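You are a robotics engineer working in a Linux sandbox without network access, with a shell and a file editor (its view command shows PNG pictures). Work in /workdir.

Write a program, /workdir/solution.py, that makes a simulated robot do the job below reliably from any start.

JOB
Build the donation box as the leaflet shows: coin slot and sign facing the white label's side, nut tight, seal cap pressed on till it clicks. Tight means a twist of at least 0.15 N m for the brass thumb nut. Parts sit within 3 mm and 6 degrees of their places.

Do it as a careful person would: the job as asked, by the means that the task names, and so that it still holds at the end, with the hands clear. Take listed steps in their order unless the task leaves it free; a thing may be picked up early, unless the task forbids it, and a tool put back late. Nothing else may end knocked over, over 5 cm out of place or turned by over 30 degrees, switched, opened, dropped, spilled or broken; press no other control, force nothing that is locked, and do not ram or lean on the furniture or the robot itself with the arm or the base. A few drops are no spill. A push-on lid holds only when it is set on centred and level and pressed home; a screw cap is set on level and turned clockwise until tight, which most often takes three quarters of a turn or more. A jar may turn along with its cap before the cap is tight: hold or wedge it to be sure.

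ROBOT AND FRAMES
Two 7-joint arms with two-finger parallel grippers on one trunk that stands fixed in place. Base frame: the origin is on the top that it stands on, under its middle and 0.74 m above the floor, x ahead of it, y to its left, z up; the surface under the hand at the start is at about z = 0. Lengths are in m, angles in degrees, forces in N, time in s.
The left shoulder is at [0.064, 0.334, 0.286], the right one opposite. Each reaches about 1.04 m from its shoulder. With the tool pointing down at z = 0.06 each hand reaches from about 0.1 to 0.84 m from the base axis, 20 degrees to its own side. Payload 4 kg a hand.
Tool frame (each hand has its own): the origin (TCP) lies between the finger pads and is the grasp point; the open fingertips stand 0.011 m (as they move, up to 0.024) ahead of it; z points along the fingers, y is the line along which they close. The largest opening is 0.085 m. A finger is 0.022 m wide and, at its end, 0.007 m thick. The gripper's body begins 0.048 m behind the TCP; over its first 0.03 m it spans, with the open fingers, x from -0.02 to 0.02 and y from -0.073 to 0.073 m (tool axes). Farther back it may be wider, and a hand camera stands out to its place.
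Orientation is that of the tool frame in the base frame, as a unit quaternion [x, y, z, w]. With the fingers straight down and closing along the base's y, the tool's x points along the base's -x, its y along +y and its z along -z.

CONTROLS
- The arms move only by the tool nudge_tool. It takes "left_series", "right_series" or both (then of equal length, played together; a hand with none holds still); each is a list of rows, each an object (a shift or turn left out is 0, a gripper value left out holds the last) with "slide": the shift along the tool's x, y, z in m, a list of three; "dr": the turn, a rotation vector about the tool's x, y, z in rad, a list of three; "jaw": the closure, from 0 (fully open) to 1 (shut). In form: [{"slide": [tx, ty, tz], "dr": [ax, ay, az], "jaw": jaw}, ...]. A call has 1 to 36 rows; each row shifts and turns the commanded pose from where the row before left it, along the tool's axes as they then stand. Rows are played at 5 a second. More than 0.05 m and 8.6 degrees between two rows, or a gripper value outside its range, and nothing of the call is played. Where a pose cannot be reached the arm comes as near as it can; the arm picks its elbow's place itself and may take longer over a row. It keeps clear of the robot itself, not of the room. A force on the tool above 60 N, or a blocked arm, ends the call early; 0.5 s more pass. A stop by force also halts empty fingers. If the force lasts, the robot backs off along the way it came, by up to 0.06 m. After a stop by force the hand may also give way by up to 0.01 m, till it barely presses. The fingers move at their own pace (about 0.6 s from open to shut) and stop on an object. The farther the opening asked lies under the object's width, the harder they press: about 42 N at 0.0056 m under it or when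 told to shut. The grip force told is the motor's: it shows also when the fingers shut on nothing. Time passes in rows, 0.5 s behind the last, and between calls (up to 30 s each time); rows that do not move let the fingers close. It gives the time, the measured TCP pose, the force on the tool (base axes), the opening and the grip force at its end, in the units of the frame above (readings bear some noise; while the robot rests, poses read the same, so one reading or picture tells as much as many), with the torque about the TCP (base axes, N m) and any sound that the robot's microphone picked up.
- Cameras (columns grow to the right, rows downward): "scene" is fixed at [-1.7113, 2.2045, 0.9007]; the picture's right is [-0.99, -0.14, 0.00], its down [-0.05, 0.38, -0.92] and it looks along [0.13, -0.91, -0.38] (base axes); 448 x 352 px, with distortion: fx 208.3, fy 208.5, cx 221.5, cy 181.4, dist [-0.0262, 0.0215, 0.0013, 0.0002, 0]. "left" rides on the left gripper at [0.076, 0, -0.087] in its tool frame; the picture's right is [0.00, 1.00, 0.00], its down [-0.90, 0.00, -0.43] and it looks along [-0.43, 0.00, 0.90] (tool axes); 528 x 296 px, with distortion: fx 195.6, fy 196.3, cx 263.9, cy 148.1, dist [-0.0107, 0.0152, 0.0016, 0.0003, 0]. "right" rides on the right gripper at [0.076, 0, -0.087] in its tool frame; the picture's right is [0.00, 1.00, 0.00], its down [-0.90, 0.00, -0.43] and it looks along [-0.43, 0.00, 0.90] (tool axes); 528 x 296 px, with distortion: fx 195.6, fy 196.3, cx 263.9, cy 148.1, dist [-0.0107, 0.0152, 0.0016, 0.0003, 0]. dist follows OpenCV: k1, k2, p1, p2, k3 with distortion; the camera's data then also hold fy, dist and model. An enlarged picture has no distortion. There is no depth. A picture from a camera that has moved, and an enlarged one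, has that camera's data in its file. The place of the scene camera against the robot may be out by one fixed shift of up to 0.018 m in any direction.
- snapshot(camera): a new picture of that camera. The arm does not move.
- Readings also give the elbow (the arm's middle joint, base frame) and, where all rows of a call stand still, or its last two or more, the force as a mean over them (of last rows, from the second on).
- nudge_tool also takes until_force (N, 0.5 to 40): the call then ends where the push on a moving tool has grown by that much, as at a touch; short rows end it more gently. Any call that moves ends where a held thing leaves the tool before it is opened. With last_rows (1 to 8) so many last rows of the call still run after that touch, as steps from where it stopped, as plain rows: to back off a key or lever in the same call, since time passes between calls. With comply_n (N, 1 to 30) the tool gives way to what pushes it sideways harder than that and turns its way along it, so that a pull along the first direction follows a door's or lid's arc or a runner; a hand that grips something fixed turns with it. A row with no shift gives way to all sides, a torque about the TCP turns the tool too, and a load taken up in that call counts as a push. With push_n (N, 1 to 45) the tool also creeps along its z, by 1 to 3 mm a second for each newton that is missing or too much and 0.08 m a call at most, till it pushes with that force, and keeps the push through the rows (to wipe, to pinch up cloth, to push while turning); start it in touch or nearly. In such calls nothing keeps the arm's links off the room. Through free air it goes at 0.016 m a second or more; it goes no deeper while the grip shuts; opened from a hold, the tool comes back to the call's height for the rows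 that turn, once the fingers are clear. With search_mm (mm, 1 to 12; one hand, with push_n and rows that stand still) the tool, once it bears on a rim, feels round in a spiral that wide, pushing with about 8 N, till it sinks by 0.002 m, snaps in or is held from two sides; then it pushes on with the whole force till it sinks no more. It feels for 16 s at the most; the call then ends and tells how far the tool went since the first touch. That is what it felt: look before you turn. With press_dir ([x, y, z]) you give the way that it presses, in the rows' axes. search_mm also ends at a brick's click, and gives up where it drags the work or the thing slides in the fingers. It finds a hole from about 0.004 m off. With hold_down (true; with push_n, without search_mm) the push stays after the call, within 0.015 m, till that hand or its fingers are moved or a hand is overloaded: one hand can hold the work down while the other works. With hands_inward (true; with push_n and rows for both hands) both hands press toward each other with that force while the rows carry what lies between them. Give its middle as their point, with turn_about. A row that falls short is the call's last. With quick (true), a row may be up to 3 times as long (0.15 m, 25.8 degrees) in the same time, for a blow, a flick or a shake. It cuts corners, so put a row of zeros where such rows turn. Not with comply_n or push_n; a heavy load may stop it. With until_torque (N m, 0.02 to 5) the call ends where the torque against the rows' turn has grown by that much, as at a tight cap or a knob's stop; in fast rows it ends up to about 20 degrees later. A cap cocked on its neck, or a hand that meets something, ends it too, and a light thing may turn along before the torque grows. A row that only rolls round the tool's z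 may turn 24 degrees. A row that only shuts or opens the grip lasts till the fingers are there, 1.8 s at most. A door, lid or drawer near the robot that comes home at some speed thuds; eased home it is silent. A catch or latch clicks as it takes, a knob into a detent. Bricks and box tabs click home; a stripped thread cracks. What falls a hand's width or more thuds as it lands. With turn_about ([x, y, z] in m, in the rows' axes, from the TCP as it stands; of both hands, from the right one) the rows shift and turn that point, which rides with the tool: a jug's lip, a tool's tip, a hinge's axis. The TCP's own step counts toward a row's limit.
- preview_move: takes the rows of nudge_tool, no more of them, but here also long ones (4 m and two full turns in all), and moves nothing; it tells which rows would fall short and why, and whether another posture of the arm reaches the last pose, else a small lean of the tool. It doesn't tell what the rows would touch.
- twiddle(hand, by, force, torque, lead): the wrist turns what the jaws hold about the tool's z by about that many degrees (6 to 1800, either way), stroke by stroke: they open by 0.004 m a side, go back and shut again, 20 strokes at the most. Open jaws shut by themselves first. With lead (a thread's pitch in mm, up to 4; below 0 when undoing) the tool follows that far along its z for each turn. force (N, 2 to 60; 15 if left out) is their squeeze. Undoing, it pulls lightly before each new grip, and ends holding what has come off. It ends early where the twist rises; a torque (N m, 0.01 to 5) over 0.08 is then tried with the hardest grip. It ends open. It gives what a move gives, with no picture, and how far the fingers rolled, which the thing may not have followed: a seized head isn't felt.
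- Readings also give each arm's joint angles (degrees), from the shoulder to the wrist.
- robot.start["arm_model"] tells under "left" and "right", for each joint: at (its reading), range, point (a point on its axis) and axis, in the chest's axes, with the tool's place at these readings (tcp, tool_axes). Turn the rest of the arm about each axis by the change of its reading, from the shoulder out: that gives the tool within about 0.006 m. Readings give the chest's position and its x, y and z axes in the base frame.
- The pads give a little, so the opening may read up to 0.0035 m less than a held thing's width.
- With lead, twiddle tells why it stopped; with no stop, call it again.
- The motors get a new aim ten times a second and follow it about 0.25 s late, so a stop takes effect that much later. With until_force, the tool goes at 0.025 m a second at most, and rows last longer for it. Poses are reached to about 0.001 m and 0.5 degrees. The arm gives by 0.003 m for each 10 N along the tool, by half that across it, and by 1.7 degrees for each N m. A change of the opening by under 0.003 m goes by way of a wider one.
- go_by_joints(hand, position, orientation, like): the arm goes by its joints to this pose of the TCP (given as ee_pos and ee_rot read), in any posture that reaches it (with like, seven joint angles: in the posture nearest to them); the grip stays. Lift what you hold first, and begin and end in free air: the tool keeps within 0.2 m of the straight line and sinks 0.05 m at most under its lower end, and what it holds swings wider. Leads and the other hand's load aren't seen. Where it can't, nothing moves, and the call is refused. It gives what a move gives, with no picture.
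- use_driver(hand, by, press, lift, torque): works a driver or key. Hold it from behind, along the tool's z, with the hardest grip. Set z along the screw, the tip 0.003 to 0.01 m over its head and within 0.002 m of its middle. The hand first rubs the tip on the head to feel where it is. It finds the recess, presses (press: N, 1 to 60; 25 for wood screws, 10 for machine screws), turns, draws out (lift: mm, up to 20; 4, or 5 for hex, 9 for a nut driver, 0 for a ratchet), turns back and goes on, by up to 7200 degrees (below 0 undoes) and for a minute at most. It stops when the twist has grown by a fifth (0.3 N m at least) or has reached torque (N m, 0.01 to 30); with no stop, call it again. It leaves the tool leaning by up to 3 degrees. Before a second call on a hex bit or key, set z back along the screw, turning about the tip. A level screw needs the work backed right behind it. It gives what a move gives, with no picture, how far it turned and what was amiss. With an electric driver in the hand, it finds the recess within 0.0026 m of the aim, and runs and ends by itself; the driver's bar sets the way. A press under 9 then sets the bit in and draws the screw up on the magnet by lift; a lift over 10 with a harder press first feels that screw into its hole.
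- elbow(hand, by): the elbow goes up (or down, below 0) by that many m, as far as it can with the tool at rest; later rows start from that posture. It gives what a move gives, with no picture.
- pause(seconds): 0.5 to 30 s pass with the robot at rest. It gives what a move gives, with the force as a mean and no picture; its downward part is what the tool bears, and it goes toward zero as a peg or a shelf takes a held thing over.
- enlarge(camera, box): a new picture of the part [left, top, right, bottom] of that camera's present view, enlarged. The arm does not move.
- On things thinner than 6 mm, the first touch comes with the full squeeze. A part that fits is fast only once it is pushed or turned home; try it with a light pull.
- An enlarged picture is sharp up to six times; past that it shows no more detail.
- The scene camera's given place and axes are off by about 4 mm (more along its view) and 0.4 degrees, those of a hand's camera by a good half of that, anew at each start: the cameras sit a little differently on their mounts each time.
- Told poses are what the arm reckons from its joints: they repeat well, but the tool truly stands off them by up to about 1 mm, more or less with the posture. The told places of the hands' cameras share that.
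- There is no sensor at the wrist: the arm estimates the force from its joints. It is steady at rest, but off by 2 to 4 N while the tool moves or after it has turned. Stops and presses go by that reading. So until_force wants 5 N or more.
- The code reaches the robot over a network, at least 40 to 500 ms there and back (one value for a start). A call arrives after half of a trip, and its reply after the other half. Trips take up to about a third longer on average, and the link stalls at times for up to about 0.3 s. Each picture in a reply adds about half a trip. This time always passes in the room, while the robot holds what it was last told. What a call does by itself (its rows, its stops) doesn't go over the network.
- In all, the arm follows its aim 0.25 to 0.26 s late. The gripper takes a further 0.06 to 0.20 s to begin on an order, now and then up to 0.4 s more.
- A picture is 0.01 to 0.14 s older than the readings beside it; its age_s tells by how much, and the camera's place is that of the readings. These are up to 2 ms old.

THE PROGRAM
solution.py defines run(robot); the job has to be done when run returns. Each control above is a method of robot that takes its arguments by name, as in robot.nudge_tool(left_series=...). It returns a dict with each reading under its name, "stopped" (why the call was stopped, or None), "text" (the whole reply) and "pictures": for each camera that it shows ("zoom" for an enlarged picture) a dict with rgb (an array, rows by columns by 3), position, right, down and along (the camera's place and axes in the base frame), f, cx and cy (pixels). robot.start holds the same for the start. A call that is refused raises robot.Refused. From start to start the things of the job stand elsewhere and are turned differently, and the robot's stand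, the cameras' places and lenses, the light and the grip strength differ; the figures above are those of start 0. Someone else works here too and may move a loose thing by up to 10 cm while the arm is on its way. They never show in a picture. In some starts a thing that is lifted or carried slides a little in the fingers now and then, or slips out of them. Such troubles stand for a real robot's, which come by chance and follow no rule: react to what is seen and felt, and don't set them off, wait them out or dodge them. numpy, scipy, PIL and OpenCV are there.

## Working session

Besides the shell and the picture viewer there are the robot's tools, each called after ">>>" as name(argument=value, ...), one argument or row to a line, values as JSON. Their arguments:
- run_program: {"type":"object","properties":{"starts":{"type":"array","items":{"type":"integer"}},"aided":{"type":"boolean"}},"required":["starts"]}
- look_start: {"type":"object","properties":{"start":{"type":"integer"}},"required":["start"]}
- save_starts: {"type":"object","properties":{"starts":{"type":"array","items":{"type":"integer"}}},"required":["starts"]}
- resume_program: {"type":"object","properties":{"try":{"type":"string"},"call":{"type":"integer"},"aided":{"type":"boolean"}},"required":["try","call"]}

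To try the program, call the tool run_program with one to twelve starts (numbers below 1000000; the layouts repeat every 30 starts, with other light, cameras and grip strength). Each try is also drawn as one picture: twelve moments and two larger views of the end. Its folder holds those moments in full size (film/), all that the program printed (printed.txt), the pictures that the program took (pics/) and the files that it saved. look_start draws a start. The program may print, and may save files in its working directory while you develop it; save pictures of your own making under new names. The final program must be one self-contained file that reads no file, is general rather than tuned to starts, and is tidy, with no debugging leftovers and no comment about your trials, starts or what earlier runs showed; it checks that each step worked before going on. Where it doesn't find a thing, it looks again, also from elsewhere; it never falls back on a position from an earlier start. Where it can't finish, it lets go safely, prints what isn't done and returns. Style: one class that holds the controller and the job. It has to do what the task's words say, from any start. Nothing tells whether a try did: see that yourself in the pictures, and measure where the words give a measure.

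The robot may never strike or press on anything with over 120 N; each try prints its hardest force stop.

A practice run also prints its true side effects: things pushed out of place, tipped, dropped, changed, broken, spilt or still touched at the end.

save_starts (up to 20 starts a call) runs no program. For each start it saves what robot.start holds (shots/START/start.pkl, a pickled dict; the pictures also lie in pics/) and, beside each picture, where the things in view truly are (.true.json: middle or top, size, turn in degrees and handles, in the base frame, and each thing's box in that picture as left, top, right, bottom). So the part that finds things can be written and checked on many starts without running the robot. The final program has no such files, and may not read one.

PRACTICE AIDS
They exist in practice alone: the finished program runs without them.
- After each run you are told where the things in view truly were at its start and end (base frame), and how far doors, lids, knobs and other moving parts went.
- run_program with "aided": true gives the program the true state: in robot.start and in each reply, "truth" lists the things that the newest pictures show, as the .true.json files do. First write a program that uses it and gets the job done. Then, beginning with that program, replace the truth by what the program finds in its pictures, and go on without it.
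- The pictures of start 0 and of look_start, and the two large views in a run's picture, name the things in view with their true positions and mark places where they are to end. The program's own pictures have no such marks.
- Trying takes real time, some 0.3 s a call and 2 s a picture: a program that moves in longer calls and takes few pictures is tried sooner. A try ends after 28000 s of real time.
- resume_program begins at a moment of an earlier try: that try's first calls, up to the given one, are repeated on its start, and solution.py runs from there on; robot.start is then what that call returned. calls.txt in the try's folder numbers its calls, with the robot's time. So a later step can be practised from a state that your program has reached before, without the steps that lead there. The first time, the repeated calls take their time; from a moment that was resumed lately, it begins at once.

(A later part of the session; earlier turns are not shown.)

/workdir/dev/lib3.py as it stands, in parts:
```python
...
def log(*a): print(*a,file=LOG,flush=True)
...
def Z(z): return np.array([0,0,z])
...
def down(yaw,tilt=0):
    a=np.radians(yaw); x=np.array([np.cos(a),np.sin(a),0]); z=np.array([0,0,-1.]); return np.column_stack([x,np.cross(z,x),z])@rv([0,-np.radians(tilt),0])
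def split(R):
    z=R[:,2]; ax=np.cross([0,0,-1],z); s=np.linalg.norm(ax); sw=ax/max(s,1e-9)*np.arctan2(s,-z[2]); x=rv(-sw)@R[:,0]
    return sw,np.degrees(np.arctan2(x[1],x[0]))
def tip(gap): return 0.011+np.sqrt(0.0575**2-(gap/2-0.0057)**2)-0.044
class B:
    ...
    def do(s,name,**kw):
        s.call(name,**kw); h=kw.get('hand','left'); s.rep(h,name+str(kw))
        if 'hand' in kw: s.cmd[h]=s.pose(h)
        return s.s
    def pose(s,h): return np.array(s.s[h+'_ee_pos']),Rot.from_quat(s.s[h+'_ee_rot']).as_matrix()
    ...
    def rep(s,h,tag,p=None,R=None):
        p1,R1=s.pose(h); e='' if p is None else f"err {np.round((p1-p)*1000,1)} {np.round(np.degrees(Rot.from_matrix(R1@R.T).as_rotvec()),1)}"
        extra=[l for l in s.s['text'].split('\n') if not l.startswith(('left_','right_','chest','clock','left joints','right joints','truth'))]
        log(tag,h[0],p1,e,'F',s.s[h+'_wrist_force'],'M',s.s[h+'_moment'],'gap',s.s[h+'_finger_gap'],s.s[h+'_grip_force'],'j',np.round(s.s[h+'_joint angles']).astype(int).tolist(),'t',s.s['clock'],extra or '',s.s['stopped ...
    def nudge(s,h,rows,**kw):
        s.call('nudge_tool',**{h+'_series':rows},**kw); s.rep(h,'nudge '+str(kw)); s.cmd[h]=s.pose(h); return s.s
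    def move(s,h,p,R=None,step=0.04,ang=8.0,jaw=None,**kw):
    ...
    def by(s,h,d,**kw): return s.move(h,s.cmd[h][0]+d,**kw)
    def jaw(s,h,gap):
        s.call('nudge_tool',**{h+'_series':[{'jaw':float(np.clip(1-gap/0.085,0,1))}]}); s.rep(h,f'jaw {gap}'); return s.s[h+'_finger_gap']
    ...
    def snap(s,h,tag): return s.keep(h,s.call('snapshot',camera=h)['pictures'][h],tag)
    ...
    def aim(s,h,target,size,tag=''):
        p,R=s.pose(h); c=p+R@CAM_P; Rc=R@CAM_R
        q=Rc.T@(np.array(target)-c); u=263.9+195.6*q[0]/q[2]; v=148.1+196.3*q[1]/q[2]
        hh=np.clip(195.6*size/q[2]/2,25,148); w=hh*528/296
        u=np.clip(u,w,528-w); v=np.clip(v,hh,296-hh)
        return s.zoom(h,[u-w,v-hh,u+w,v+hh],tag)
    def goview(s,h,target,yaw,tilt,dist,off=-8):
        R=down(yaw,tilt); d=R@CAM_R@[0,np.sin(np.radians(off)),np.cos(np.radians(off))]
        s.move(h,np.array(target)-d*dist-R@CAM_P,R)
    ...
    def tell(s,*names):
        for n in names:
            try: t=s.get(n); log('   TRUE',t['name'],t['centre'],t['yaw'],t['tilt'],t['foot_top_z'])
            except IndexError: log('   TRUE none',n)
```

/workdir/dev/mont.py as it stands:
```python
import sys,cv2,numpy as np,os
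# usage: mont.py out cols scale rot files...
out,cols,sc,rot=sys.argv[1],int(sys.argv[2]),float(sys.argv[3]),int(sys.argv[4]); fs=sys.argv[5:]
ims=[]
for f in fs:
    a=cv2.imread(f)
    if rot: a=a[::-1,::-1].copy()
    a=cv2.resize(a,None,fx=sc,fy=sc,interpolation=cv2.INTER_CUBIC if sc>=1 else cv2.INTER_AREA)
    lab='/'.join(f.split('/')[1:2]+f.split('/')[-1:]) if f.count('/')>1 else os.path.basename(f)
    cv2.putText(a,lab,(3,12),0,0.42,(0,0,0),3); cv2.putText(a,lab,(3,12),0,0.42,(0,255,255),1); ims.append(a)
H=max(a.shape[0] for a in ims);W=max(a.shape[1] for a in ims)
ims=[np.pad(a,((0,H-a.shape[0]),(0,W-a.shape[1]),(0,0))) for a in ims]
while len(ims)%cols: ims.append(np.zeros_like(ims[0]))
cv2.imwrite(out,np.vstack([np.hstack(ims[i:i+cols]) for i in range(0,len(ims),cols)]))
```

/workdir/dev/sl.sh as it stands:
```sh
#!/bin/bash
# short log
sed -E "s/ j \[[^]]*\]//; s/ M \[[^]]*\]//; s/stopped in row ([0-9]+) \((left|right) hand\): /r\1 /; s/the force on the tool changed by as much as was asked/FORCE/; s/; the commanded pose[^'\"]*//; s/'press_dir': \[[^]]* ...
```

View /workdir/tmp/a.png

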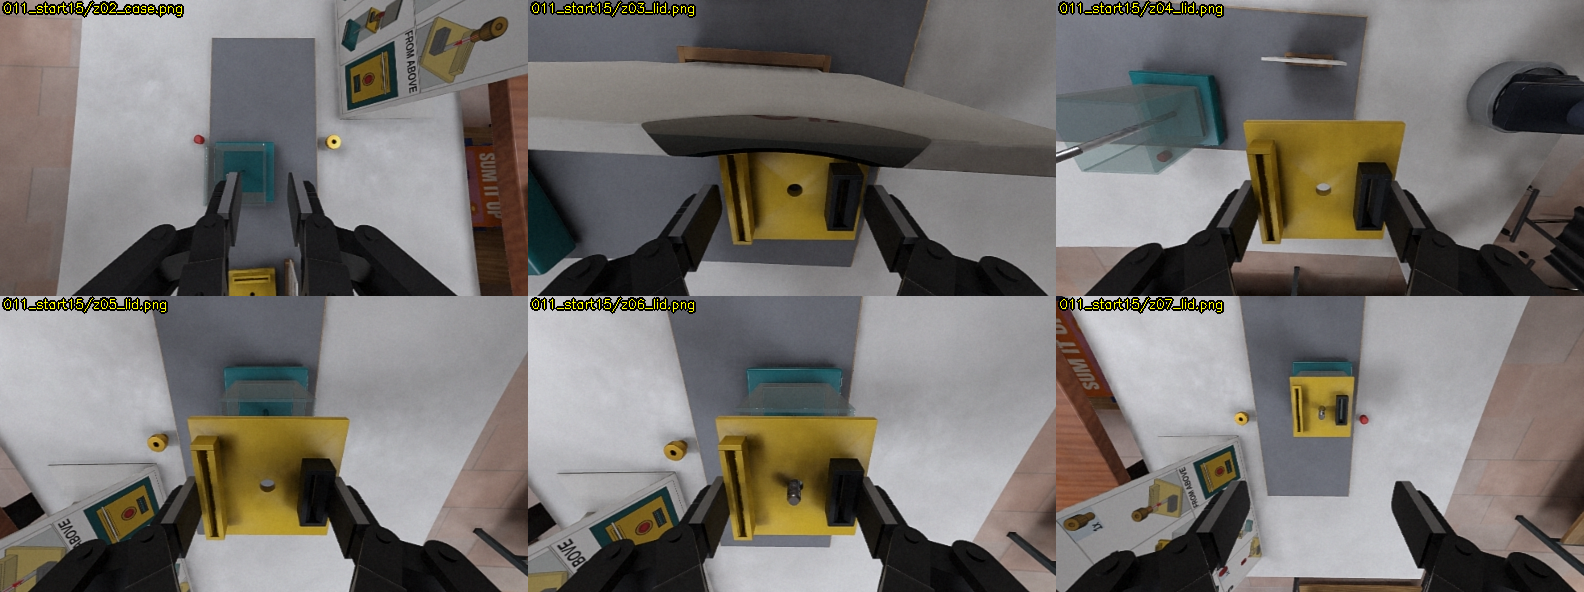

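```bash
cd /workdir; cat > dev/e9.py <<'EOF'
def run(robot):
    b=B(robot); h='left'; p=np.array([0.51,0.05,0.007]); c=np.array([0.567,-0.121,0]); 
    b.snap(h,'s'); b.tell('lid','case','box base')
    g=Z(0.016+tip(0.027)); R=down(0)
    b.move(h,c+Z(0.33),R,jaw=0.5); b.move(h,c+g+Z(0.03)); b.move(h,c+g,step=0.005,until_force=8); b.snap(h,'nut')
    b.jaw(h,0); b.by(h,Z(0.21)); b.snap(h,'nut'); b.tell('nut')
    b.move(h,p+g+Z(0.2),R)
    b.goview('right',p+Z(0.17),-90,45,0.25)
    b.move(h,p+g+Z(0.183)); b.snap(h,'nut'); b.aim('right',p+Z(0.17),0.08,'side')
    b.move(h,p+g+Z(0.135),step=0.004,until_force=6); b.aim('right',p+Z(0.17),0.08,'side'); b.tell('nut')
EOF
cat dev/lib3.py dev/e9.py > solution.py; tail -2 runs/011_start15/calls.txt
```

```text
62 112.5 s nudge_tool
63 112.7 s snapshot
```

>>> resume_program(
  try="011_start15",
  call=62,
  aided=true,
)

```text
start 15: the program ran to its end; ended at 137 s after 15 calls; force stops 0; side effects: box nut is still touched; picture: runs/012_start15/film.png
truly, at the start (base frame, m): donation box base middle [0.51, 0.05, 0.096], turned -180.0 degrees; clear coin case middle [0.652, 0.181, 0.055], turned 122.0 degrees; coin slot lid middle [0.287, 0.033, 0.02], turned -87.0 degrees; appeal sign middle [0.31, -0.035, 0.055], turned -180.0 degrees; brass thumb nut middle [0.567, -0.121, 0.013], turned 32.0 degrees; red seal cap middle [0.572, 0.143, 0.009], turned 155.0 degrees; sponge middle [0.45, -0.46, 0.076]; grey work board middle [0.51, 0.015, 0.011], turned -180.0 degrees; battery middle [0.46, -0.538, 0.085], turned 157.0 degrees; battery middle [0.5, -0.538, 0.085], turned 133.0 degrees; candlestick middle [0.3, -0.56, 0.138], turned 90.0 degrees
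truly, at the end (base frame, m): donation box base middle [0.51, 0.05, 0.096], turned -180.0 degrees; clear coin case middle [0.51, 0.051, 0.086], turned -180.0 degrees; coin slot lid middle [0.51, 0.051, 0.147], turned -180.0 degrees; appeal sign middle [0.31, -0.035, 0.055], turned -180.0 degrees; brass thumb nut middle [0.51, 0.05, 0.167], turned 68.0 degrees; red seal cap middle [0.572, 0.143, 0.009], turned 155.0 degrees; grey work board middle [0.51, 0.015, 0.011], turned -180.0 degrees; donation box leaflet middle [0.827, -0.233, 0.133], turned -179.0 degrees
```

```bash
cd /workdir; dev/sl.sh runs/012_start15/log.txt ; python3 dev/mont.py tmp/a.png 3 1 0 runs/012_start15/z*.png; tail -2 runs/012_start15/calls.txt
```

```text
   TRUE coin slot lid [0.51, 0.051, 0.147] -180.0 0 [0.134, 0.16]
   TRUE clear coin case [0.51, 0.051, 0.086] -180.0 0 [0.031, 0.141]
   TRUE donation box base [0.51, 0.05, 0.096] -180.0 0 [0.007, 0.185]
move l [ 0.5559 -0.0876  0.3297] err [-11.1  33.4  -0.3] [ -0.3  -0.6 -35.5] F [1.9, 2.1, 1.7] gap 0.0429 0.1 t 119.2 ['left hand out of reach, approached as far as the arm can: row 19 (row 19: joint 4, 6 at its end (1 is at the shoulder); short by 0.004 m and
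move l [ 0.5676 -0.1221  0.071 ] err [ 0.6 -1.1  1. ] [ 0.1 -0.1  0.5] F [2.4, 1.2, 1.4] gap 0.0429 0.0 t 121.6  
move{'until_force': 8} l [ 0.5674 -0.1211  0.0399] err [ 0.4 -0.1 -0.1] [-0.   0.   0.5] F [1.3, 1.7, 0.2] gap 0.0429 0.1 t 123.5  
jaw 0 l [ 0.5671 -0.1213  0.0398]  F [1.6, 1.1, 0.2] gap 0.0267 39.8 t 125.7  
move l [ 0.5664 -0.1217  0.25  ] err [-0.6 -0.7  0. ] [ 0.1 -0.   0.4] F [0.7, 1.7, -1.4] gap 0.0267 39.8 t 127.6  
   TRUE brass thumb nut [0.566, -0.122, 0.224] 32.0 0 [0.211, 0.237]
move l [0.5079 0.0492 0.2469] err [-2.1 -0.8 -0.1] [ 0.  -0.2  0.5] F [0.1, 1.9, -0.1] gap 0.0267 39.7 t 129.8  
move r [ 0.5096 -0.0558  0.2848] err [-0.4  0.8 -0. ] [-0.   0.2  0.2] F [-4.0, 1.8, -0.7] gap 0.0853 0.0 t 132.4  
move l [0.5105 0.0496 0.2299] err [ 0.5 -0.4 -0.1] [ 0.  -0.2  0.2] F [0.3, 0.5, 0.7] gap 0.0267 39.8 t 133.3  
move{'until_force': 6} l [0.5104 0.05   0.194 ] err [ 0.4  0.  12. ] [ 0.  -0.2  0.2] F [-1.0, 0.0, 0.0] gap 0.0267 39.9 t 136.7 ["r11 FORCE's line, as far along as the tool got"] 
   TRUE brass thumb nut [0.51, 0.05, 0.167] 68.0 0 [0.154, 0.18]
76 136.7 s nudge_tool
77 136.9 s enlarge
```

View /workdir/tmp/a.png

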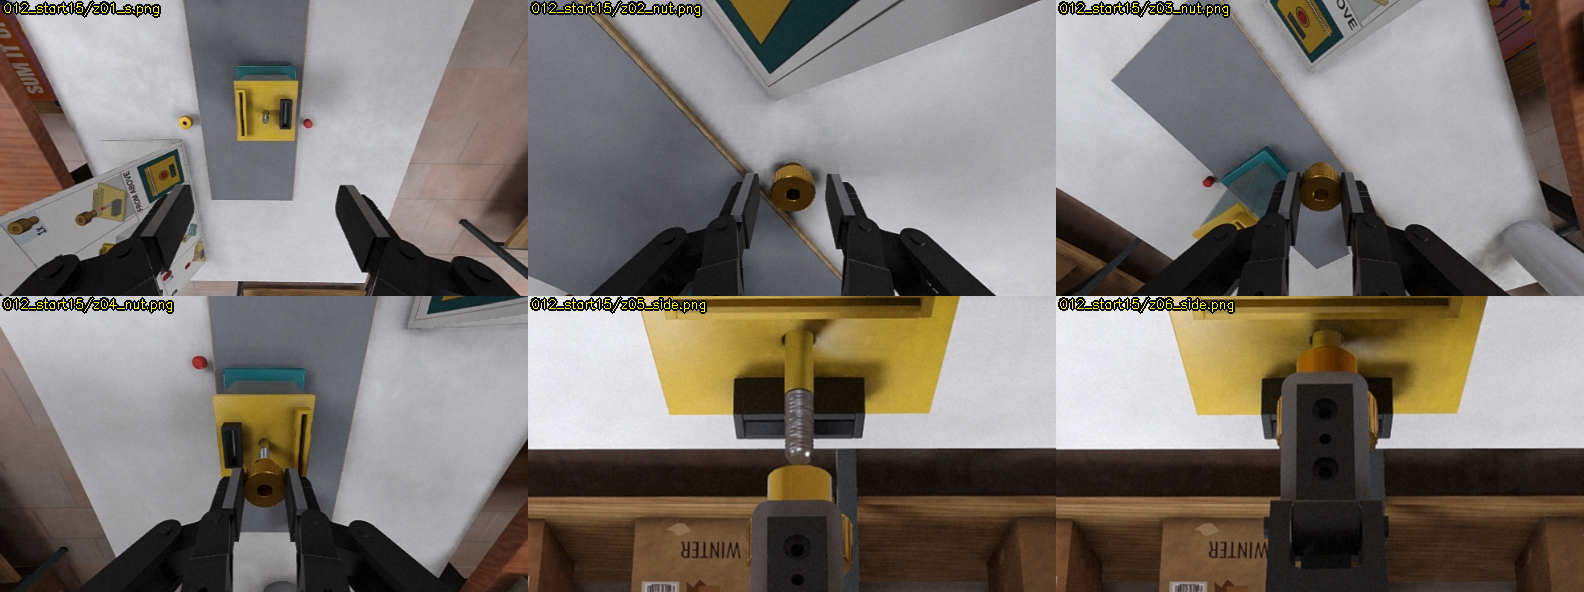

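```bash
cd /workdir; cat > dev/e10.py <<'EOF'
def run(robot):
    b=B(robot); h='left'; p=np.array([0.51,0.05,0.007])
    b.rep(h,'start')
    for i in range(2):
        b.nudge(h,[{'dr':[0,0,np.radians(10)]}]*6,push_n=6); b.aim('right',p+Z(0.15),0.08,'side'); b.tell('nut','lid','box base')
    b.do('twiddle',hand=h,by=360,lead=1.25,torque=0.3); b.aim('right',p+Z(0.15),0.08,'side'); b.tell('nut','lid','box base')
    b.do('twiddle',hand=h,by=720,lead=1.25,torque=0.3); b.aim('right',p+Z(0.15),0.08,'side'); b.tell('nut','lid','box base')
EOF
cat dev/lib3.py dev/e10.py > solution.py
```

```text
(no output)
```

>>> resume_program(
  try="012_start15",
  call=76,
  aided=true,
)

```text
start 15: the program ran to its end; ended at 233 s after 8 calls; force stops 0; side effects: none; picture: runs/013_start15/film.png
truly, at the start (base frame, m): donation box base middle [0.51, 0.05, 0.096], turned -180.0 degrees; clear coin case middle [0.652, 0.181, 0.055], turned 122.0 degrees; coin slot lid middle [0.287, 0.033, 0.02], turned -87.0 degrees; appeal sign middle [0.31, -0.035, 0.055], turned -180.0 degrees; brass thumb nut middle [0.567, -0.121, 0.013], turned 32.0 degrees; red seal cap middle [0.572, 0.143, 0.009], turned 155.0 degrees; sponge middle [0.45, -0.46, 0.076]; grey work board middle [0.51, 0.015, 0.011], turned -180.0 degrees; battery middle [0.46, -0.538, 0.085], turned 157.0 degrees; battery middle [0.5, -0.538, 0.085], turned 133.0 degrees; candlestick middle [0.3, -0.56, 0.138], turned 90.0 degrees
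truly, at the end (base frame, m): donation box base middle [0.51, 0.05, 0.096], turned -180.0 degrees; clear coin case middle [0.511, 0.051, 0.086], turned -180.0 degrees; coin slot lid middle [0.511, 0.051, 0.147], turned -180.0 degrees; appeal sign middle [0.31, -0.035, 0.055], turned -180.0 degrees; brass thumb nut middle [0.51, 0.05, 0.163], turned -46.0 degrees; red seal cap middle [0.572, 0.143, 0.009], turned 155.0 degrees; grey work board middle [0.51, 0.015, 0.011], turned -180.0 degrees; donation box leaflet middle [0.827, -0.233, 0.133], turned -179.0 degrees
```

```bash
cd /workdir; cut -c1-520 runs/013_start15/log.txt ;  tail -2 runs/013_start15/calls.txt
```

```text
start l [0.5105 0.0501 0.1941]  F [-1.0, 0.0, 0.0] M [0.16, -0.1, 0.21] gap 0.0267 39.6 j [0, 52, -68, 77, 48, 81, -67] t 136.7 ["stopped in row 11 (left hand): the force on the tool changed by as much as was asked; the commanded pose now lies on the row's line, as far along as the tool got"] 
nudge {'push_n': 6} l [0.5103 0.0497 0.1939]  F [-3.8, 0.7, 5.8] M [0.14, -0.11, 0.17] gap 0.0267 39.2 j [-1, 57, -77, 77, 55, 86, -11] t 138.9  
   TRUE brass thumb nut [0.51, 0.05, 0.167] 8.0 0 [0.154, 0.18]
   TRUE coin slot lid [0.51, 0.051, 0.147] -180.0 0 [0.134, 0.16]
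   TRUE donation box base [0.51, 0.05, 0.096] -180.0 0 [0.007, 0.185]
nudge {'push_n': 6} l [0.5097 0.0497 0.1935]  F [-3.3, -1.0, 5.2] M [0.19, -0.18, 0.15] gap 0.0267 39.8 j [-2, 61, -84, 77, 61, 90, 46] t 141.4  
   TRUE brass thumb nut [0.51, 0.05, 0.167] -52.0 0 [0.154, 0.18]
   TRUE coin slot lid [0.51, 0.051, 0.147] -180.0 0 [0.134, 0.16]
   TRUE donation box base [0.51, 0.05, 0.096] -180.0 0 [0.007, 0.185]
twiddle{'hand': 'left', 'by': 360, 'lead': 1.25, 'torque': 0.3} l [0.5099 0.0501 0.1927]  F [-3.2, -2.4, -1.4] M [0.34, -0.7, 0.08] gap 0.0409 0.1 j [6, 45, -51, 78, 35, 73, 62] t 173.5 ['fingers rolled: 360.0', 'strokes: 4'] 
   TRUE brass thumb nut [0.51, 0.05, 0.166] -51.0 0 [0.153, 0.179]
   TRUE coin slot lid [0.511, 0.051, 0.147] -180.0 0 [0.134, 0.16]
   TRUE donation box base [0.51, 0.05, 0.096] -180.0 0 [0.007, 0.185]
twiddle{'hand': 'left', 'by': 720, 'lead': 1.25, 'torque': 0.3} l [0.5099 0.0503 0.1903]  F [-1.6, -2.3, -0.8] M [0.33, -0.42, 0.05] gap 0.0403 0.0 j [13, 39, -34, 80, 24, 67, 70] t 232.9 ['fingers rolled: 720.0', 'strokes: 6'] 
   TRUE brass thumb nut [0.51, 0.05, 0.163] -46.0 0 [0.15, 0.176]
   TRUE coin slot lid [0.511, 0.051, 0.147] -180.0 0 [0.134, 0.16]
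   TRUE donation box base [0.51, 0.05, 0.096] -180.0 0 [0.007, 0.185]
83 232.9 s twiddle
84 233.0 s enlarge
```

```bash
cd /workdir; cat > dev/e11.py <<'EOF'
def run(robot):
    b=B(robot); h='left'; p=np.array([0.51,0.05,0.007])
    b.rep(h,'start')
    b.do('twiddle',hand=h,by=1800,lead=1.25,torque=0.3); b.aim('right',p+Z(0.15),0.08,'side'); b.tell('nut','lid','box base')
    b.do('twiddle',hand=h,by=90,lead=1.25,torque=0.3); b.aim('right',p+Z(0.15),0.08,'side'); b.tell('nut','lid','box base')
    b.jaw(h,0); b.do('pause',seconds=0.5)
    for i in range(3):
        b.nudge(h,[{'dr':[0,0,np.radians(1)]}]*10,until_torque=0.3); b.do('pause',seconds=0.5); b.aim('right',p+Z(0.15),0.08,'side'); b.tell('nut','lid','box base')
        if b.s['stopped']: break
    b.jaw(h,0.04); b.do('pause',seconds=0.5); b.by(h,Z(0.12)); b.aim('right',p+Z(0.16),0.08,'side');b.snap(h,'top')
EOF
cat dev/lib3.py dev/e11.py > solution.py
```

```text
(no output)
```

>>> resume_program(
  try="013_start15",
  call=83,
  aided=true,
)

```text
start 15: the program ran to its end; ended at 336 s after 20 calls; force stops 0; side effects: none; picture: runs/014_start15/film.png
truly, at the start (base frame, m): donation box base middle [0.51, 0.05, 0.096], turned -180.0 degrees; clear coin case middle [0.652, 0.181, 0.055], turned 122.0 degrees; coin slot lid middle [0.287, 0.033, 0.02], turned -87.0 degrees; appeal sign middle [0.31, -0.035, 0.055], turned -180.0 degrees; brass thumb nut middle [0.567, -0.121, 0.013], turned 32.0 degrees; red seal cap middle [0.572, 0.143, 0.009], turned 155.0 degrees; sponge middle [0.45, -0.46, 0.076]; grey work board middle [0.51, 0.015, 0.011], turned -180.0 degrees; battery middle [0.46, -0.538, 0.085], turned 157.0 degrees; battery middle [0.5, -0.538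, 0.085], turned 133.0 degrees; candlestick middle [0.3, -0.56, 0.138], turned 90.0 degrees
truly, at the end (base frame, m): donation box base middle [0.51, 0.05, 0.096], turned -180.0 degrees; clear coin case middle [0.511, 0.051, 0.086], turned -180.0 degrees; coin slot lid middle [0.511, 0.051, 0.147], turned -180.0 degrees; appeal sign middle [0.31, -0.035, 0.055], turned -180.0 degrees; brass thumb nut middle [0.51, 0.05, 0.16], turned 85.0 degrees; red seal cap middle [0.572, 0.143, 0.009], turned 155.0 degrees; grey work board middle [0.51, 0.015, 0.011], turned -180.0 degrees; donation box leaflet middle [0.827, -0.233, 0.133], turned -179.0 degrees
```

```bash
cd /workdir; cut -c1-520 runs/014_start15/log.txt ;  tail -2 runs/014_start15/calls.txt; python3 dev/mont.py tmp/a.png 3 1 0 runs/014_start15/z0[15-7]*.png
```

```text
start l [0.5099 0.0503 0.1903]  F [-1.6, -2.3, -0.8] M [0.33, -0.42, 0.05] gap 0.0403 0.0 j [13, 39, -34, 80, 24, 67, 70] t 232.9 ['fingers rolled: 720.0', 'strokes: 6'] 
twiddle{'hand': 'left', 'by': 1800, 'lead': 1.25, 'torque': 0.3} l [0.5099 0.0504 0.1884]  F [-3.9, -4.2, -2.2] M [0.56, -1.31, 0.19] gap 0.0391 0.0 j [3, 46, -56, 80, 40, 73, 169] t 295.4 ['fingers rolled: 830.0', 'strokes: 6'] 
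   TRUE brass thumb nut [0.51, 0.05, 0.16] -155.0 0 [0.147, 0.173]
   TRUE coin slot lid [0.511, 0.051, 0.147] -180.0 0 [0.134, 0.16]
   TRUE donation box base [0.51, 0.05, 0.096] -180.0 0 [0.007, 0.185]
twiddle{'hand': 'left', 'by': 90, 'lead': 1.25, 'torque': 0.3} l [0.51   0.0504 0.1882]  F [-3.6, -3.6, -1.8] M [0.36, -1.01, 0.12] gap 0.0403 0.1 j [5, 43, -49, 80, 34, 70, 143] t 316.9 ['fingers rolled: 90.0', 'strokes: 2'] 
   TRUE brass thumb nut [0.51, 0.05, 0.16] 115.0 0 [0.147, 0.173]
   TRUE coin slot lid [0.511, 0.051, 0.147] -180.0 0 [0.134, 0.16]
   TRUE donation box base [0.51, 0.05, 0.096] -180.0 0 [0.007, 0.185]
jaw 0 l [0.51   0.0504 0.1883]  F [-3.8, -3.6, -1.9] M [0.36, -1.04, 0.11] gap 0.0261 39.5 j [5, 43, -49, 80, 34, 70, 143] t 318.5  
pause{'seconds': 0.5} l [0.51   0.0504 0.1883]  F [-3.9, -3.7, -2.1] M [0.36, -1.07, 0.11] gap 0.0261 39.9 j [5, 43, -49, 80, 34, 70, 143] t 319.7  
nudge {'until_torque': 0.3} l [0.5101 0.0503 0.1882]  F [-0.8, 0.3, 0.2] M [-0.04, -0.19, 0.06] gap 0.0261 39.4 j [4, 44, -52, 80, 36, 71, 151] t 322.3  
pause{'seconds': 0.5} l [0.5101 0.0503 0.1882]  F [0.3, -0.1, -0.4] M [-0.02, -0.03, 0.04] gap 0.0261 40.2 j [4, 44, -52, 80, 36, 71, 151] t 323.5  
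   TRUE brass thumb nut [0.51, 0.05, 0.16] 105.0 0 [0.147, 0.173]
   TRUE coin slot lid [0.511, 0.051, 0.147] -180.0 0 [0.134, 0.16]
   TRUE donation box base [0.51, 0.05, 0.096] -180.0 0 [0.007, 0.185]
nudge {'until_torque': 0.3} l [0.51   0.0503 0.1882]  F [0.7, 0.5, 0.2] M [-0.31, 0.2, -0.01] gap 0.0261 40.2 j [4, 45, -54, 80, 38, 71, 160] t 326.6  
pause{'seconds': 0.5} l [0.51   0.0503 0.1882]  F [0.8, 1.0, -0.1] M [-0.34, 0.2, -0.02] gap 0.0261 40.2 j [4, 45, -54, 80, 38, 71, 160] t 327.7  
   TRUE brass thumb nut [0.51, 0.05, 0.16] 95.0 0 [0.147, 0.173]
   TRUE coin slot lid [0.511, 0.051, 0.147] -180.0 0 [0.134, 0.16]
   TRUE donation box base [0.51, 0.05, 0.096] -180.0 0 [0.007, 0.185]
nudge {'until_torque': 0.3} l [0.51   0.0503 0.1881]  F [-0.3, -1.3, 1.0] M [0.24, -0.08, 0.05] gap 0.0261 39.2 j [2, 46, -56, 80, 39, 72, 169] t 330.7  
pause{'seconds': 0.5} l [0.51   0.0503 0.1881]  F [-0.3, -1.2, 1.2] M [0.2, -0.06, 0.03] gap 0.0261 39.6 j [2, 46, -56, 80, 39, 72, 169] t 331.9  
   TRUE brass thumb nut [0.51, 0.05, 0.16] 85.0 0 [0.147, 0.173]
   TRUE coin slot lid [0.511, 0.051, 0.147] -180.0 0 [0.134, 0.16]
   TRUE donation box base [0.51, 0.05, 0.096] -180.0 0 [0.007, 0.185]
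jaw 0.04 l [0.51   0.0503 0.1881]  F [-0.2, -1.9, 1.3] M [0.28, -0.05, 0.02] gap 0.0403 0.1 j [2, 46, -56, 80, 39, 72, 169] t 333.2  
pause{'seconds': 0.5} l [0.51   0.0503 0.1881]  F [-0.4, -2.0, 1.2] M [0.28, -0.07, 0.01] gap 0.0403 0.1 j [2, 46, -56, 80, 39, 72, 169] t 334.4  
move l [0.5092 0.0501 0.3084] err [-0.8 -0.2  0.3] [ 0.1 -0.  -0.1] F [0.6, -0.1, 0.6] M [-0.01, 0.08, -0.1] gap 0.0403 0.0 j [4, 40, -59, 66, 34, 89, 174] t 335.7  
102 335.9 s enlarge
103 336.1 s snapshot
```

View /workdir/tmp/a.png

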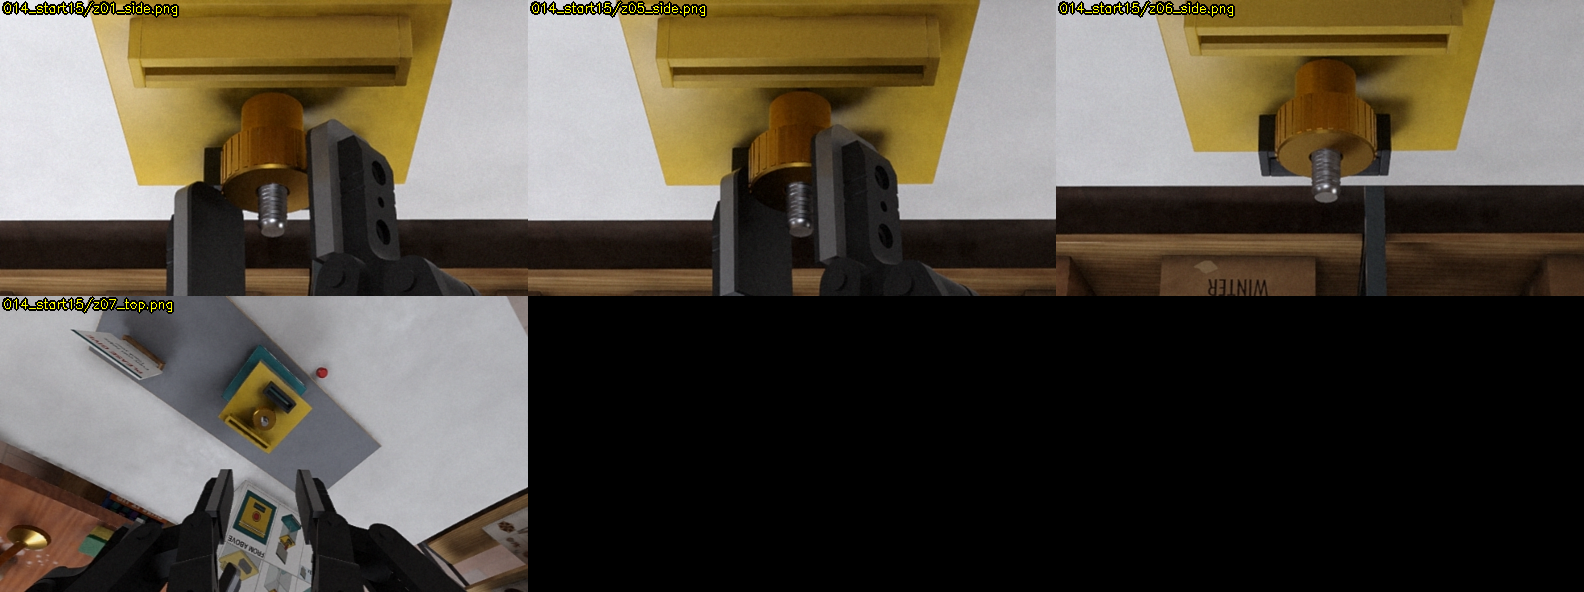

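```bash
cd /workdir; sed -n 86,104p runs/014_start15/calls.txt; cat > dev/e12.py <<'EOF'
def run(robot):
    b=B(robot); h='left'; p=np.array([0.51,0.05,0.007])
    b.rep(h,'start')
    b.nudge(h,[{'dr':[0,0,np.radians(-23)]}]*9); b.jaw(h,0); b.do('pause',seconds=0.5)
    for i in range(12):
        b.nudge(h,[{'dr':[0,0,np.radians(3)]}]*5,until_torque=0.3)
        if b.s['stopped'] or abs(b.s[h+'_moment'][2])>0.35: break
    b.do('pause',seconds=0.5); b.aim('right',p+Z(0.15),0.08,'side'); b.tell('nut','lid','box base')
    b.jaw(h,0.04); b.do('pause',seconds=0.5); b.by(h,Z(0.12)); b.snap(h,'top'); b.tell('nut','lid','box base')
EOF
cat dev/lib3.py dev/e12.py > solution.py
```

```text
86 316.9 s twiddle
87 317.1 s enlarge
88 318.5 s nudge_tool
89 319.7 s pause
90 322.3 s nudge_tool
91 323.5 s pause
92 323.8 s enlarge
93 326.6 s nudge_tool
94 327.7 s pause
95 327.9 s enlarge
96 330.7 s nudge_tool
97 331.9 s pause
98 332.1 s enlarge
99 333.2 s nudge_tool
100 334.4 s pause
101 335.7 s nudge_tool
102 335.9 s enlarge
103 336.1 s snapshot
```

>>> resume_program(
  try="014_start15",
  call=100,
  aided=true,
)

```text
start 15: the program ran to its end; ended at 353 s after 12 calls; force stops 0; side effects: none; picture: runs/015_start15/film.png
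truly, at the start (base frame, m): donation box base middle [0.51, 0.05, 0.096], turned -180.0 degrees; clear coin case middle [0.652, 0.181, 0.055], turned 122.0 degrees; coin slot lid middle [0.287, 0.033, 0.02], turned -87.0 degrees; appeal sign middle [0.31, -0.035, 0.055], turned -180.0 degrees; brass thumb nut middle [0.567, -0.121, 0.013], turned 32.0 degrees; red seal cap middle [0.572, 0.143, 0.009], turned 155.0 degrees; sponge middle [0.45, -0.46, 0.076]; grey work board middle [0.51, 0.015, 0.011], turned -180.0 degrees; battery middle [0.46, -0.538, 0.085], turned 157.0 degrees; battery middle [0.5, -0.538, 0.085], turned 133.0 degrees; candlestick middle [0.3, -0.56, 0.138], turned 90.0 degrees
truly, at the end (base frame, m): donation box base middle [0.51, 0.05, 0.096], turned 180.0 degrees; clear coin case middle [0.511, 0.051, 0.086], turned 180.0 degrees; coin slot lid middle [0.511, 0.051, 0.147], turned -180.0 degrees; appeal sign middle [0.31, -0.035, 0.055], turned -180.0 degrees; brass thumb nut middle [0.51, 0.05, 0.16], turned 41.0 degrees; red seal cap middle [0.572, 0.143, 0.009], turned 155.0 degrees; grey work board middle [0.51, 0.015, 0.011], turned -180.0 degrees; donation box leaflet middle [0.827, -0.233, 0.133], turned -179.0 degrees
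```

```bash
cd /workdir; cut -c1-420 runs/015_start15/log.txt ;  tail -2 runs/015_start15/calls.txt
```

```text
start l [0.51   0.0503 0.1881]  F [-0.4, -2.0, 1.2] M [0.28, -0.07, 0.01] gap 0.0403 0.0 j [2, 46, -56, 80, 39, 72, 169] t 334.4  
nudge {} l [0.5098 0.05   0.1886]  F [2.5, 2.7, 3.8] M [-0.15, 1.0, -0.12] gap 0.0403 0.1 j [67, 48, 69, 83, -46, 78, 27] t 337.9  
jaw 0 l [0.5098 0.0503 0.1884]  F [2.0, 3.8, 4.0] M [-0.19, 0.88, -0.12] gap 0.0264 39.9 j [67, 48, 69, 83, -46, 78, 27] t 339.1  
pause{'seconds': 0.5} l [0.5098 0.0503 0.1884]  F [2.4, 3.8, 3.5] M [-0.16, 0.84, -0.11] gap 0.0264 40.2 j [67, 48, 69, 83, -46, 78, 27] t 340.3  
nudge {'until_torque': 0.3} l [0.5099 0.0504 0.1883]  F [0.6, 0.1, -0.5] M [0.04, 0.17, 0.05] gap 0.0264 40.2 j [66, 46, 65, 83, -44, 76, 40] t 342.0  
nudge {'until_torque': 0.3} l [0.5099 0.0504 0.1883]  F [0.6, -0.5, -0.1] M [0.03, -0.06, 0.11] gap 0.0264 39.9 j [64, 45, 62, 83, -42, 75, 53] t 344.1  
nudge {'until_torque': 0.3} l [0.5098 0.0504 0.1882]  F [-0.4, 0.7, 0.8] M [0.12, -0.19, 0.01] gap 0.0264 39.7 j [64, 44, 59, 83, -39, 73, 66] t 346.8 ['stopped in row 5 (left hand): the torque grew by the amount asked; the commanded pose is now the measured one'] 
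pause{'seconds': 0.5} l [0.5098 0.0504 0.1882]  F [0.0, -0.2, 0.5] M [0.23, -0.18, 0.02] gap 0.0264 39.6 j [64, 44, 59, 83, -39, 73, 66] t 348.0  
   TRUE brass thumb nut [0.51, 0.05, 0.16] 41.0 0 [0.147, 0.173]
   TRUE coin slot lid [0.511, 0.051, 0.147] -180.0 0 [0.134, 0.16]
   TRUE donation box base [0.51, 0.05, 0.096] 180.0 0 [0.007, 0.185]
jaw 0.04 l [0.5098 0.0503 0.1882]  F [-0.2, 0.4, 0.8] M [0.08, -0.11, 0.01] gap 0.0403 0.2 j [64, 44, 59, 83, -39, 73, 66] t 349.5  
pause{'seconds': 0.5} l [0.5098 0.0503 0.1881]  F [-0.6, 0.1, -0.2] M [0.11, -0.16, 0.01] gap 0.0403 0.1 j [64, 44, 59, 83, -39, 73, 66] t 350.7  
move l [0.5091 0.0503 0.3083] err [-0.7 -0.1  0.1] [ 0.  -0.2  0.2] F [-0.3, 1.4, -0.2] M [-0.21, -0.07, -0.04] gap 0.0403 0.1 j [62, 38, 62, 68, -34, 90, 60] t 352.2  
   TRUE brass thumb nut [0.51, 0.05, 0.16] 41.0 0 [0.147, 0.173]
   TRUE coin slot lid [0.511, 0.051, 0.147] -180.0 0 [0.134, 0.16]
   TRUE donation box base [0.51, 0.05, 0.096] 180.0 0 [0.007, 0.185]
111 352.2 s nudge_tool
112 352.4 s snapshot
```

```bash
cd /workdir; cat > dev/e12.py <<'EOF'
def run(robot):
    b=B(robot); h='left'; p=np.array([0.51,0.05,0.007])
    b.nudge(h,[{'dr':[0,0,np.radians(-23)]}]*6); b.jaw(h,0)
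    b.nudge(h,[{'dr':[0,0,np.radians(5)]}]*6)
    for i in range(14):
        b.nudge(h,[{'dr':[0,0,np.radians(1)]}]*3); log('   yaw',round(split(b.pose(h)[1])[1],2))
        if abs(b.s[h+'_moment'][2])>0.6: break
        if i%3==2: b.aim('right',p+Z(0.15),0.08,'side'); b.tell('nut','box base')
    b.do('pause',seconds=0.5); b.aim('right',p+Z(0.15),0.08,'side'); b.tell('nut','lid','box base')
EOF
cat dev/lib3.py dev/e12.py > solution.py
```

```text
(no output)
```

>>> resume_program(
  try="014_start15",
  call=100,
  aided=true,
)

```text
start 15: the program ran to its end; ended at 361 s after 23 calls; force stops 0; side effects: box nut is still touched; picture: runs/016_start15/film.png
truly, at the start (base frame, m): donation box base middle [0.51, 0.05, 0.096], turned -180.0 degrees; clear coin case middle [0.652, 0.181, 0.055], turned 122.0 degrees; coin slot lid middle [0.287, 0.033, 0.02], turned -87.0 degrees; appeal sign middle [0.31, -0.035, 0.055], turned -180.0 degrees; brass thumb nut middle [0.567, -0.121, 0.013], turned 32.0 degrees; red seal cap middle [0.572, 0.143, 0.009], turned 155.0 degrees; sponge middle [0.45, -0.46, 0.076]; grey work board middle [0.51, 0.015, 0.011], turned -180.0 degrees; battery middle [0.46, -0.538, 0.085], turned 157.0 degrees; battery middle [0.5, -0.538, 0.085], turned 133.0 degrees; candlestick middle [0.3, -0.56, 0.138], turned 90.0 degrees
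truly, at the end (base frame, m): donation box base middle [0.51, 0.05, 0.096], turned 180.0 degrees; clear coin case middle [0.511, 0.051, 0.086], turned 180.0 degrees; coin slot lid middle [0.511, 0.051, 0.147], turned 180.0 degrees; appeal sign middle [0.31, -0.035, 0.055], turned 180.0 degrees; brass thumb nut middle [0.51, 0.05, 0.16], turned 37.0 degrees; red seal cap middle [0.572, 0.143, 0.009], turned 155.0 degrees; grey work board middle [0.51, 0.015, 0.011], turned 180.0 degrees; donation box leaflet middle [0.827, -0.233, 0.133], turned -179.0 degrees
```

```bash
cd /workdir; cut -c1-250 runs/016_start15/log.txt ;  tail -2 runs/016_start15/calls.txt
```

```text
nudge {} l [0.5097 0.05   0.1888]  F [2.6, 2.4, 1.5] M [-0.12, 0.78, -0.05] gap 0.0403 0.1 j [59, 40, 49, 83, -32, 69, 86] t 336.7  
jaw 0 l [0.5098 0.05   0.1885]  F [2.2, 3.0, 2.2] M [-0.19, 0.74, -0.03] gap 0.0267 39.8 j [59, 40, 49, 83, -32, 70, 86] t 337.8  
nudge {} l [0.5095 0.05   0.1884]  F [1.1, 0.7, 1.3] M [-0.05, 0.56, 0.04] gap 0.0267 39.4 j [56, 38, 42, 82, -27, 68, 111] t 339.7  
nudge {} l [0.5095 0.05   0.1884]  F [2.0, 1.3, 2.7] M [-0.12, 0.62, 0.09] gap 0.0267 39.5 j [55, 38, 41, 82, -26, 67, 114] t 341.0  
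   yaw -124.97
nudge {} l [0.5095 0.0501 0.1884]  F [0.7, 0.9, 2.2] M [-0.07, 0.45, 0.14] gap 0.0267 39.5 j [55, 38, 40, 82, -26, 67, 116] t 342.2  
   yaw -127.64
nudge {} l [0.5096 0.0501 0.1884]  F [2.5, 1.4, 1.1] M [-0.16, 0.71, 0.21] gap 0.0267 40.1 j [54, 38, 39, 82, -25, 67, 119] t 343.5  
   yaw -130.56
   TRUE brass thumb nut [0.51, 0.05, 0.16] 47.0 0 [0.147, 0.173]
   TRUE donation box base [0.51, 0.05, 0.096] 180.0 0 [0.007, 0.185]
nudge {} l [0.5096 0.0502 0.1884]  F [2.4, 0.5, 1.0] M [-0.04, 0.67, 0.15] gap 0.0273 39.4 j [54, 38, 38, 82, -24, 67, 121] t 345.1  
   yaw -133.59
nudge {} l [0.5098 0.0504 0.1884]  F [0.8, 0.6, 2.2] M [0.09, 0.45, 0.11] gap 0.0267 39.5 j [53, 37, 37, 82, -24, 66, 124] t 346.3  
   yaw -136.67
nudge {} l [0.5096 0.0502 0.1883]  F [2.3, 0.9, 2.8] M [-0.02, 0.77, 0.06] gap 0.0267 40.1 j [53, 38, 37, 82, -24, 67, 127] t 347.6  
   yaw -140.01
   TRUE brass thumb nut [0.51, 0.05, 0.16] 45.0 0 [0.147, 0.173]
   TRUE donation box base [0.51, 0.05, 0.096] 180.0 0 [0.007, 0.185]
nudge {} l [0.5097 0.0504 0.1883]  F [1.2, 0.8, 2.2] M [0.04, 0.51, 0.11] gap 0.0267 40.0 j [52, 37, 36, 82, -24, 66, 130] t 349.3  
   yaw -143.02
nudge {} l [0.5095 0.0502 0.1883]  F [0.3, -0.5, -0.2] M [0.15, 0.39, 0.01] gap 0.0264 39.5 j [52, 37, 35, 82, -23, 66, 132] t 350.6  
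   yaw -146.03
nudge {} l [0.5096 0.0503 0.1883]  F [1.3, -0.2, 1.7] M [0.03, 0.6, 0.09] gap 0.0264 40.3 j [52, 37, 34, 82, -22, 66, 135] t 351.9  
   yaw -148.68
   TRUE brass thumb nut [0.51, 0.05, 0.16] 45.0 0 [0.147, 0.173]
   TRUE donation box base [0.51, 0.05, 0.096] 180.0 0 [0.007, 0.185]
nudge {} l [0.5096 0.0502 0.1884]  F [1.2, 0.7, 0.4] M [0.04, 0.43, 0.2] gap 0.0264 39.5 j [51, 37, 34, 82, -22, 66, 137] t 353.6  
   yaw -151.76
nudge {} l [0.5095 0.0501 0.1884]  F [0.4, 0.9, 2.8] M [-0.15, 0.44, 0.35] gap 0.0264 39.3 j [51, 37, 33, 82, -21, 66, 139] t 354.8  
   yaw -154.46
nudge {} l [0.5096 0.0503 0.1884]  F [0.7, 1.3, 1.6] M [-0.23, 0.45, 0.43] gap 0.0264 39.6 j [50, 36, 32, 82, -20, 65, 142] t 356.1  
   yaw -157.63
   TRUE brass thumb nut [0.51, 0.05, 0.16] 40.0 0 [0.147, 0.173]
   TRUE donation box base [0.51, 0.05, 0.096] 180.0 0 [0.007, 0.185]
nudge {} l [0.5097 0.0503 0.1884]  F [1.4, 0.6, 0.8] M [-0.13, 0.48, 0.5] gap 0.0264 39.5 j [50, 37, 32, 82, -21, 66, 145] t 357.6  
   yaw -160.42
nudge {} l [0.5097 0.0503 0.1884]  F [1.8, -0.3, 1.7] M [0.06, 0.56, 0.45] gap 0.0267 40.0 j [50, 36, 31, 82, -20, 65, 147] t 359.1  
   yaw -163.2
pause{'seconds': 0.5} l [0.5097 0.0503 0.1883]  F [1.9, 0.5, 2.7] M [0.15, 0.62, 0.22] gap 0.0267 40.0 j [50, 36, 31, 82, -20, 65, 148] t 360.3  
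   TRUE brass thumb nut [0.51, 0.05, 0.16] 37.0 0 [0.147, 0.173]
   TRUE coin slot lid [0.511, 0.051, 0.147] 180.0 0 [0.134, 0.16]
   TRUE donation box base [0.51, 0.05, 0.096] 180.0 0 [0.007, 0.185]
122 360.3 s pause
123 360.5 s enlarge
```

```bash
cd /workdir; cat > dev/e12.py <<'EOF'
def run(robot):
    b=B(robot); h='left'; p=np.array([0.51,0.05,0.007])
    for tq in (0.3,0.3,0.45):
        b.do('twiddle',hand=h,by=360,lead=1.25,torque=tq,force=25); b.aim('right',p+Z(0.15),0.08,'side'); b.tell('nut','lid','box base')
EOF
cat dev/lib3.py dev/e12.py > solution.py
```

```text
(no output)
```

>>> resume_program(
  try="014_start15",
  call=100,
  aided=true,
)

```text
start 15: the program ran to its end; ended at 383 s after 6 calls; force stops 0; side effects: none; picture: runs/017_start15/film.png
truly, at the start (base frame, m): donation box base middle [0.51, 0.05, 0.096], turned -180.0 degrees; clear coin case middle [0.652, 0.181, 0.055], turned 122.0 degrees; coin slot lid middle [0.287, 0.033, 0.02], turned -87.0 degrees; appeal sign middle [0.31, -0.035, 0.055], turned -180.0 degrees; brass thumb nut middle [0.567, -0.121, 0.013], turned 32.0 degrees; red seal cap middle [0.572, 0.143, 0.009], turned 155.0 degrees; sponge middle [0.45, -0.46, 0.076]; grey work board middle [0.51, 0.015, 0.011], turned -180.0 degrees; battery middle [0.46, -0.538, 0.085], turned 157.0 degrees; battery middle [0.5, -0.538, 0.085], turned 133.0 degrees; candlestick middle [0.3, -0.56, 0.138], turned 90.0 degrees
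truly, at the end (base frame, m): donation box base middle [0.51, 0.05, 0.096], turned -180.0 degrees; clear coin case middle [0.51, 0.051, 0.086], turned 180.0 degrees; coin slot lid middle [0.511, 0.051, 0.147], turned -180.0 degrees; appeal sign middle [0.31, -0.035, 0.055], turned -180.0 degrees; brass thumb nut middle [0.51, 0.05, 0.16], turned 37.0 degrees; red seal cap middle [0.572, 0.143, 0.009], turned 155.0 degrees; grey work board middle [0.51, 0.015, 0.011], turned -180.0 degrees; donation box leaflet middle [0.827, -0.233, 0.133], turned -179.0 degrees
```

```bash
cd /workdir; cut -c1-550 runs/017_start15/log.txt ;  tail -2 runs/017_start15/calls.txt
```

```text
twiddle{'hand': 'left', 'by': 360, 'lead': 1.25, 'torque': 0.3, 'force': 25} l [0.5099 0.0504 0.1879]  F [3.4, 3.6, 2.3] M [-0.34, 1.15, 0.01] gap 0.0391 0.1 j [27, 35, -7, 81, 5, 63, -3] t 357.5 ['fingers rolled: 31.0', 'strokes: 2', 'stopped: the twist at the wrist rose to the torque asked for'] 
   TRUE brass thumb nut [0.51, 0.05, 0.16] 42.0 0 [0.147, 0.173]
   TRUE coin slot lid [0.511, 0.051, 0.147] -180.0 0 [0.134, 0.16]
   TRUE donation box base [0.51, 0.05, 0.096] -180.0 0 [0.007, 0.185]
twiddle{'hand': 'left', 'by': 360, 'lead': 1.25, 'torque': 0.3, 'force': 25} l [0.5101 0.0503 0.1878]  F [4.1, 2.7, 1.2] M [-0.21, 1.17, -0.02] gap 0.0403 0.1 j [27, 35, -8, 81, 5, 63, 0] t 370.0 ['fingers rolled: 1.0', 'strokes: 2', 'stopped: the twist at the wrist rose to the torque asked for'] 
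   TRUE brass thumb nut [0.51, 0.05, 0.16] 39.0 0 [0.147, 0.173]
   TRUE coin slot lid [0.511, 0.051, 0.147] -180.0 0 [0.134, 0.16]
   TRUE donation box base [0.51, 0.05, 0.096] -180.0 0 [0.007, 0.185]
twiddle{'hand': 'left', 'by': 360, 'lead': 1.25, 'torque': 0.45, 'force': 25} l [0.5101 0.0503 0.1878]  F [3.6, 2.6, 3.1] M [-0.25, 1.19, -0.08] gap 0.0397 0.1 j [26, 35, -10, 81, 6, 63, 4] t 382.3 ['fingers rolled: 1.0', 'strokes: 2', 'stopped: the twist at the wrist rose to the torque asked for'] 
   TRUE brass thumb nut [0.51, 0.05, 0.16] 37.0 0 [0.147, 0.173]
   TRUE coin slot lid [0.511, 0.051, 0.147] -180.0 0 [0.134, 0.16]
   TRUE donation box base [0.51, 0.05, 0.096] -180.0 0 [0.007, 0.185]
105 382.3 s twiddle
106 382.5 s enlarge
```

```bash
cd /workdir; cat > dev/e13.py <<'EOF'
def run(robot):
    b=B(robot); h='left'; p=np.array([0.51,0.05,0.007]); c=np.array([0.572,0.143,0])
    b.by(h,Z(0.12)); R=down(0)
    g=Z(0.003+tip(0.018))
    b.move(h,c+Z(0.30),R,jaw=0.6); b.move(h,c+g+Z(0.03)); b.move(h,c+g,step=0.005,until_force=8); b.snap(h,'cap')
    b.jaw(h,0); b.by(h,Z(0.21)); b.snap(h,'cap'); b.tell('cap')
    b.move(h,p+g+Z(0.2),R); b.move(h,p+g+Z(0.183)); b.snap(h,'cap')
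    b.move(h,p+g+Z(0.160),step=0.004,until_force=6); b.aim('right',p+Z(0.17),0.08,'side'); b.tell('cap')
EOF
cat dev/lib3.py dev/e13.py > solution.py
```

```text
(no output)
```

>>> resume_program(
  try="017_start15",
  call=103,
  aided=true,
)

```text
start 15: the program ran to its end; ended at 385 s after 13 calls; force stops 0; side effects: box seal is still touched; picture: runs/018_start15/film.png
truly, at the start (base frame, m): donation box base middle [0.51, 0.05, 0.096], turned -180.0 degrees; clear coin case middle [0.652, 0.181, 0.055], turned 122.0 degrees; coin slot lid middle [0.287, 0.033, 0.02], turned -87.0 degrees; appeal sign middle [0.31, -0.035, 0.055], turned -180.0 degrees; brass thumb nut middle [0.567, -0.121, 0.013], turned 32.0 degrees; red seal cap middle [0.572, 0.143, 0.009], turned 155.0 degrees; sponge middle [0.45, -0.46, 0.076]; grey work board middle [0.51, 0.015, 0.011], turned -180.0 degrees; battery middle [0.46, -0.538, 0.085], turned 157.0 degrees; battery middle [0.5, -0.538, 0.085], turned 133.0 degrees; candlestick middle [0.3, -0.56, 0.138], turned 90.0 degrees
truly, at the end (base frame, m): donation box base middle [0.51, 0.05, 0.096], turned -180.0 degrees; clear coin case middle [0.511, 0.051, 0.086], turned -180.0 degrees; coin slot lid middle [0.511, 0.051, 0.147], turned -180.0 degrees; appeal sign middle [0.31, -0.035, 0.055], turned -180.0 degrees; brass thumb nut middle [0.51, 0.05, 0.16], turned 39.0 degrees; red seal cap middle [0.511, 0.05, 0.185], turned 158.0 degrees; grey work board middle [0.51, 0.015, 0.011], turned -180.0 degrees; donation box leaflet middle [0.827, -0.233, 0.133], turned -179.0 degrees
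```

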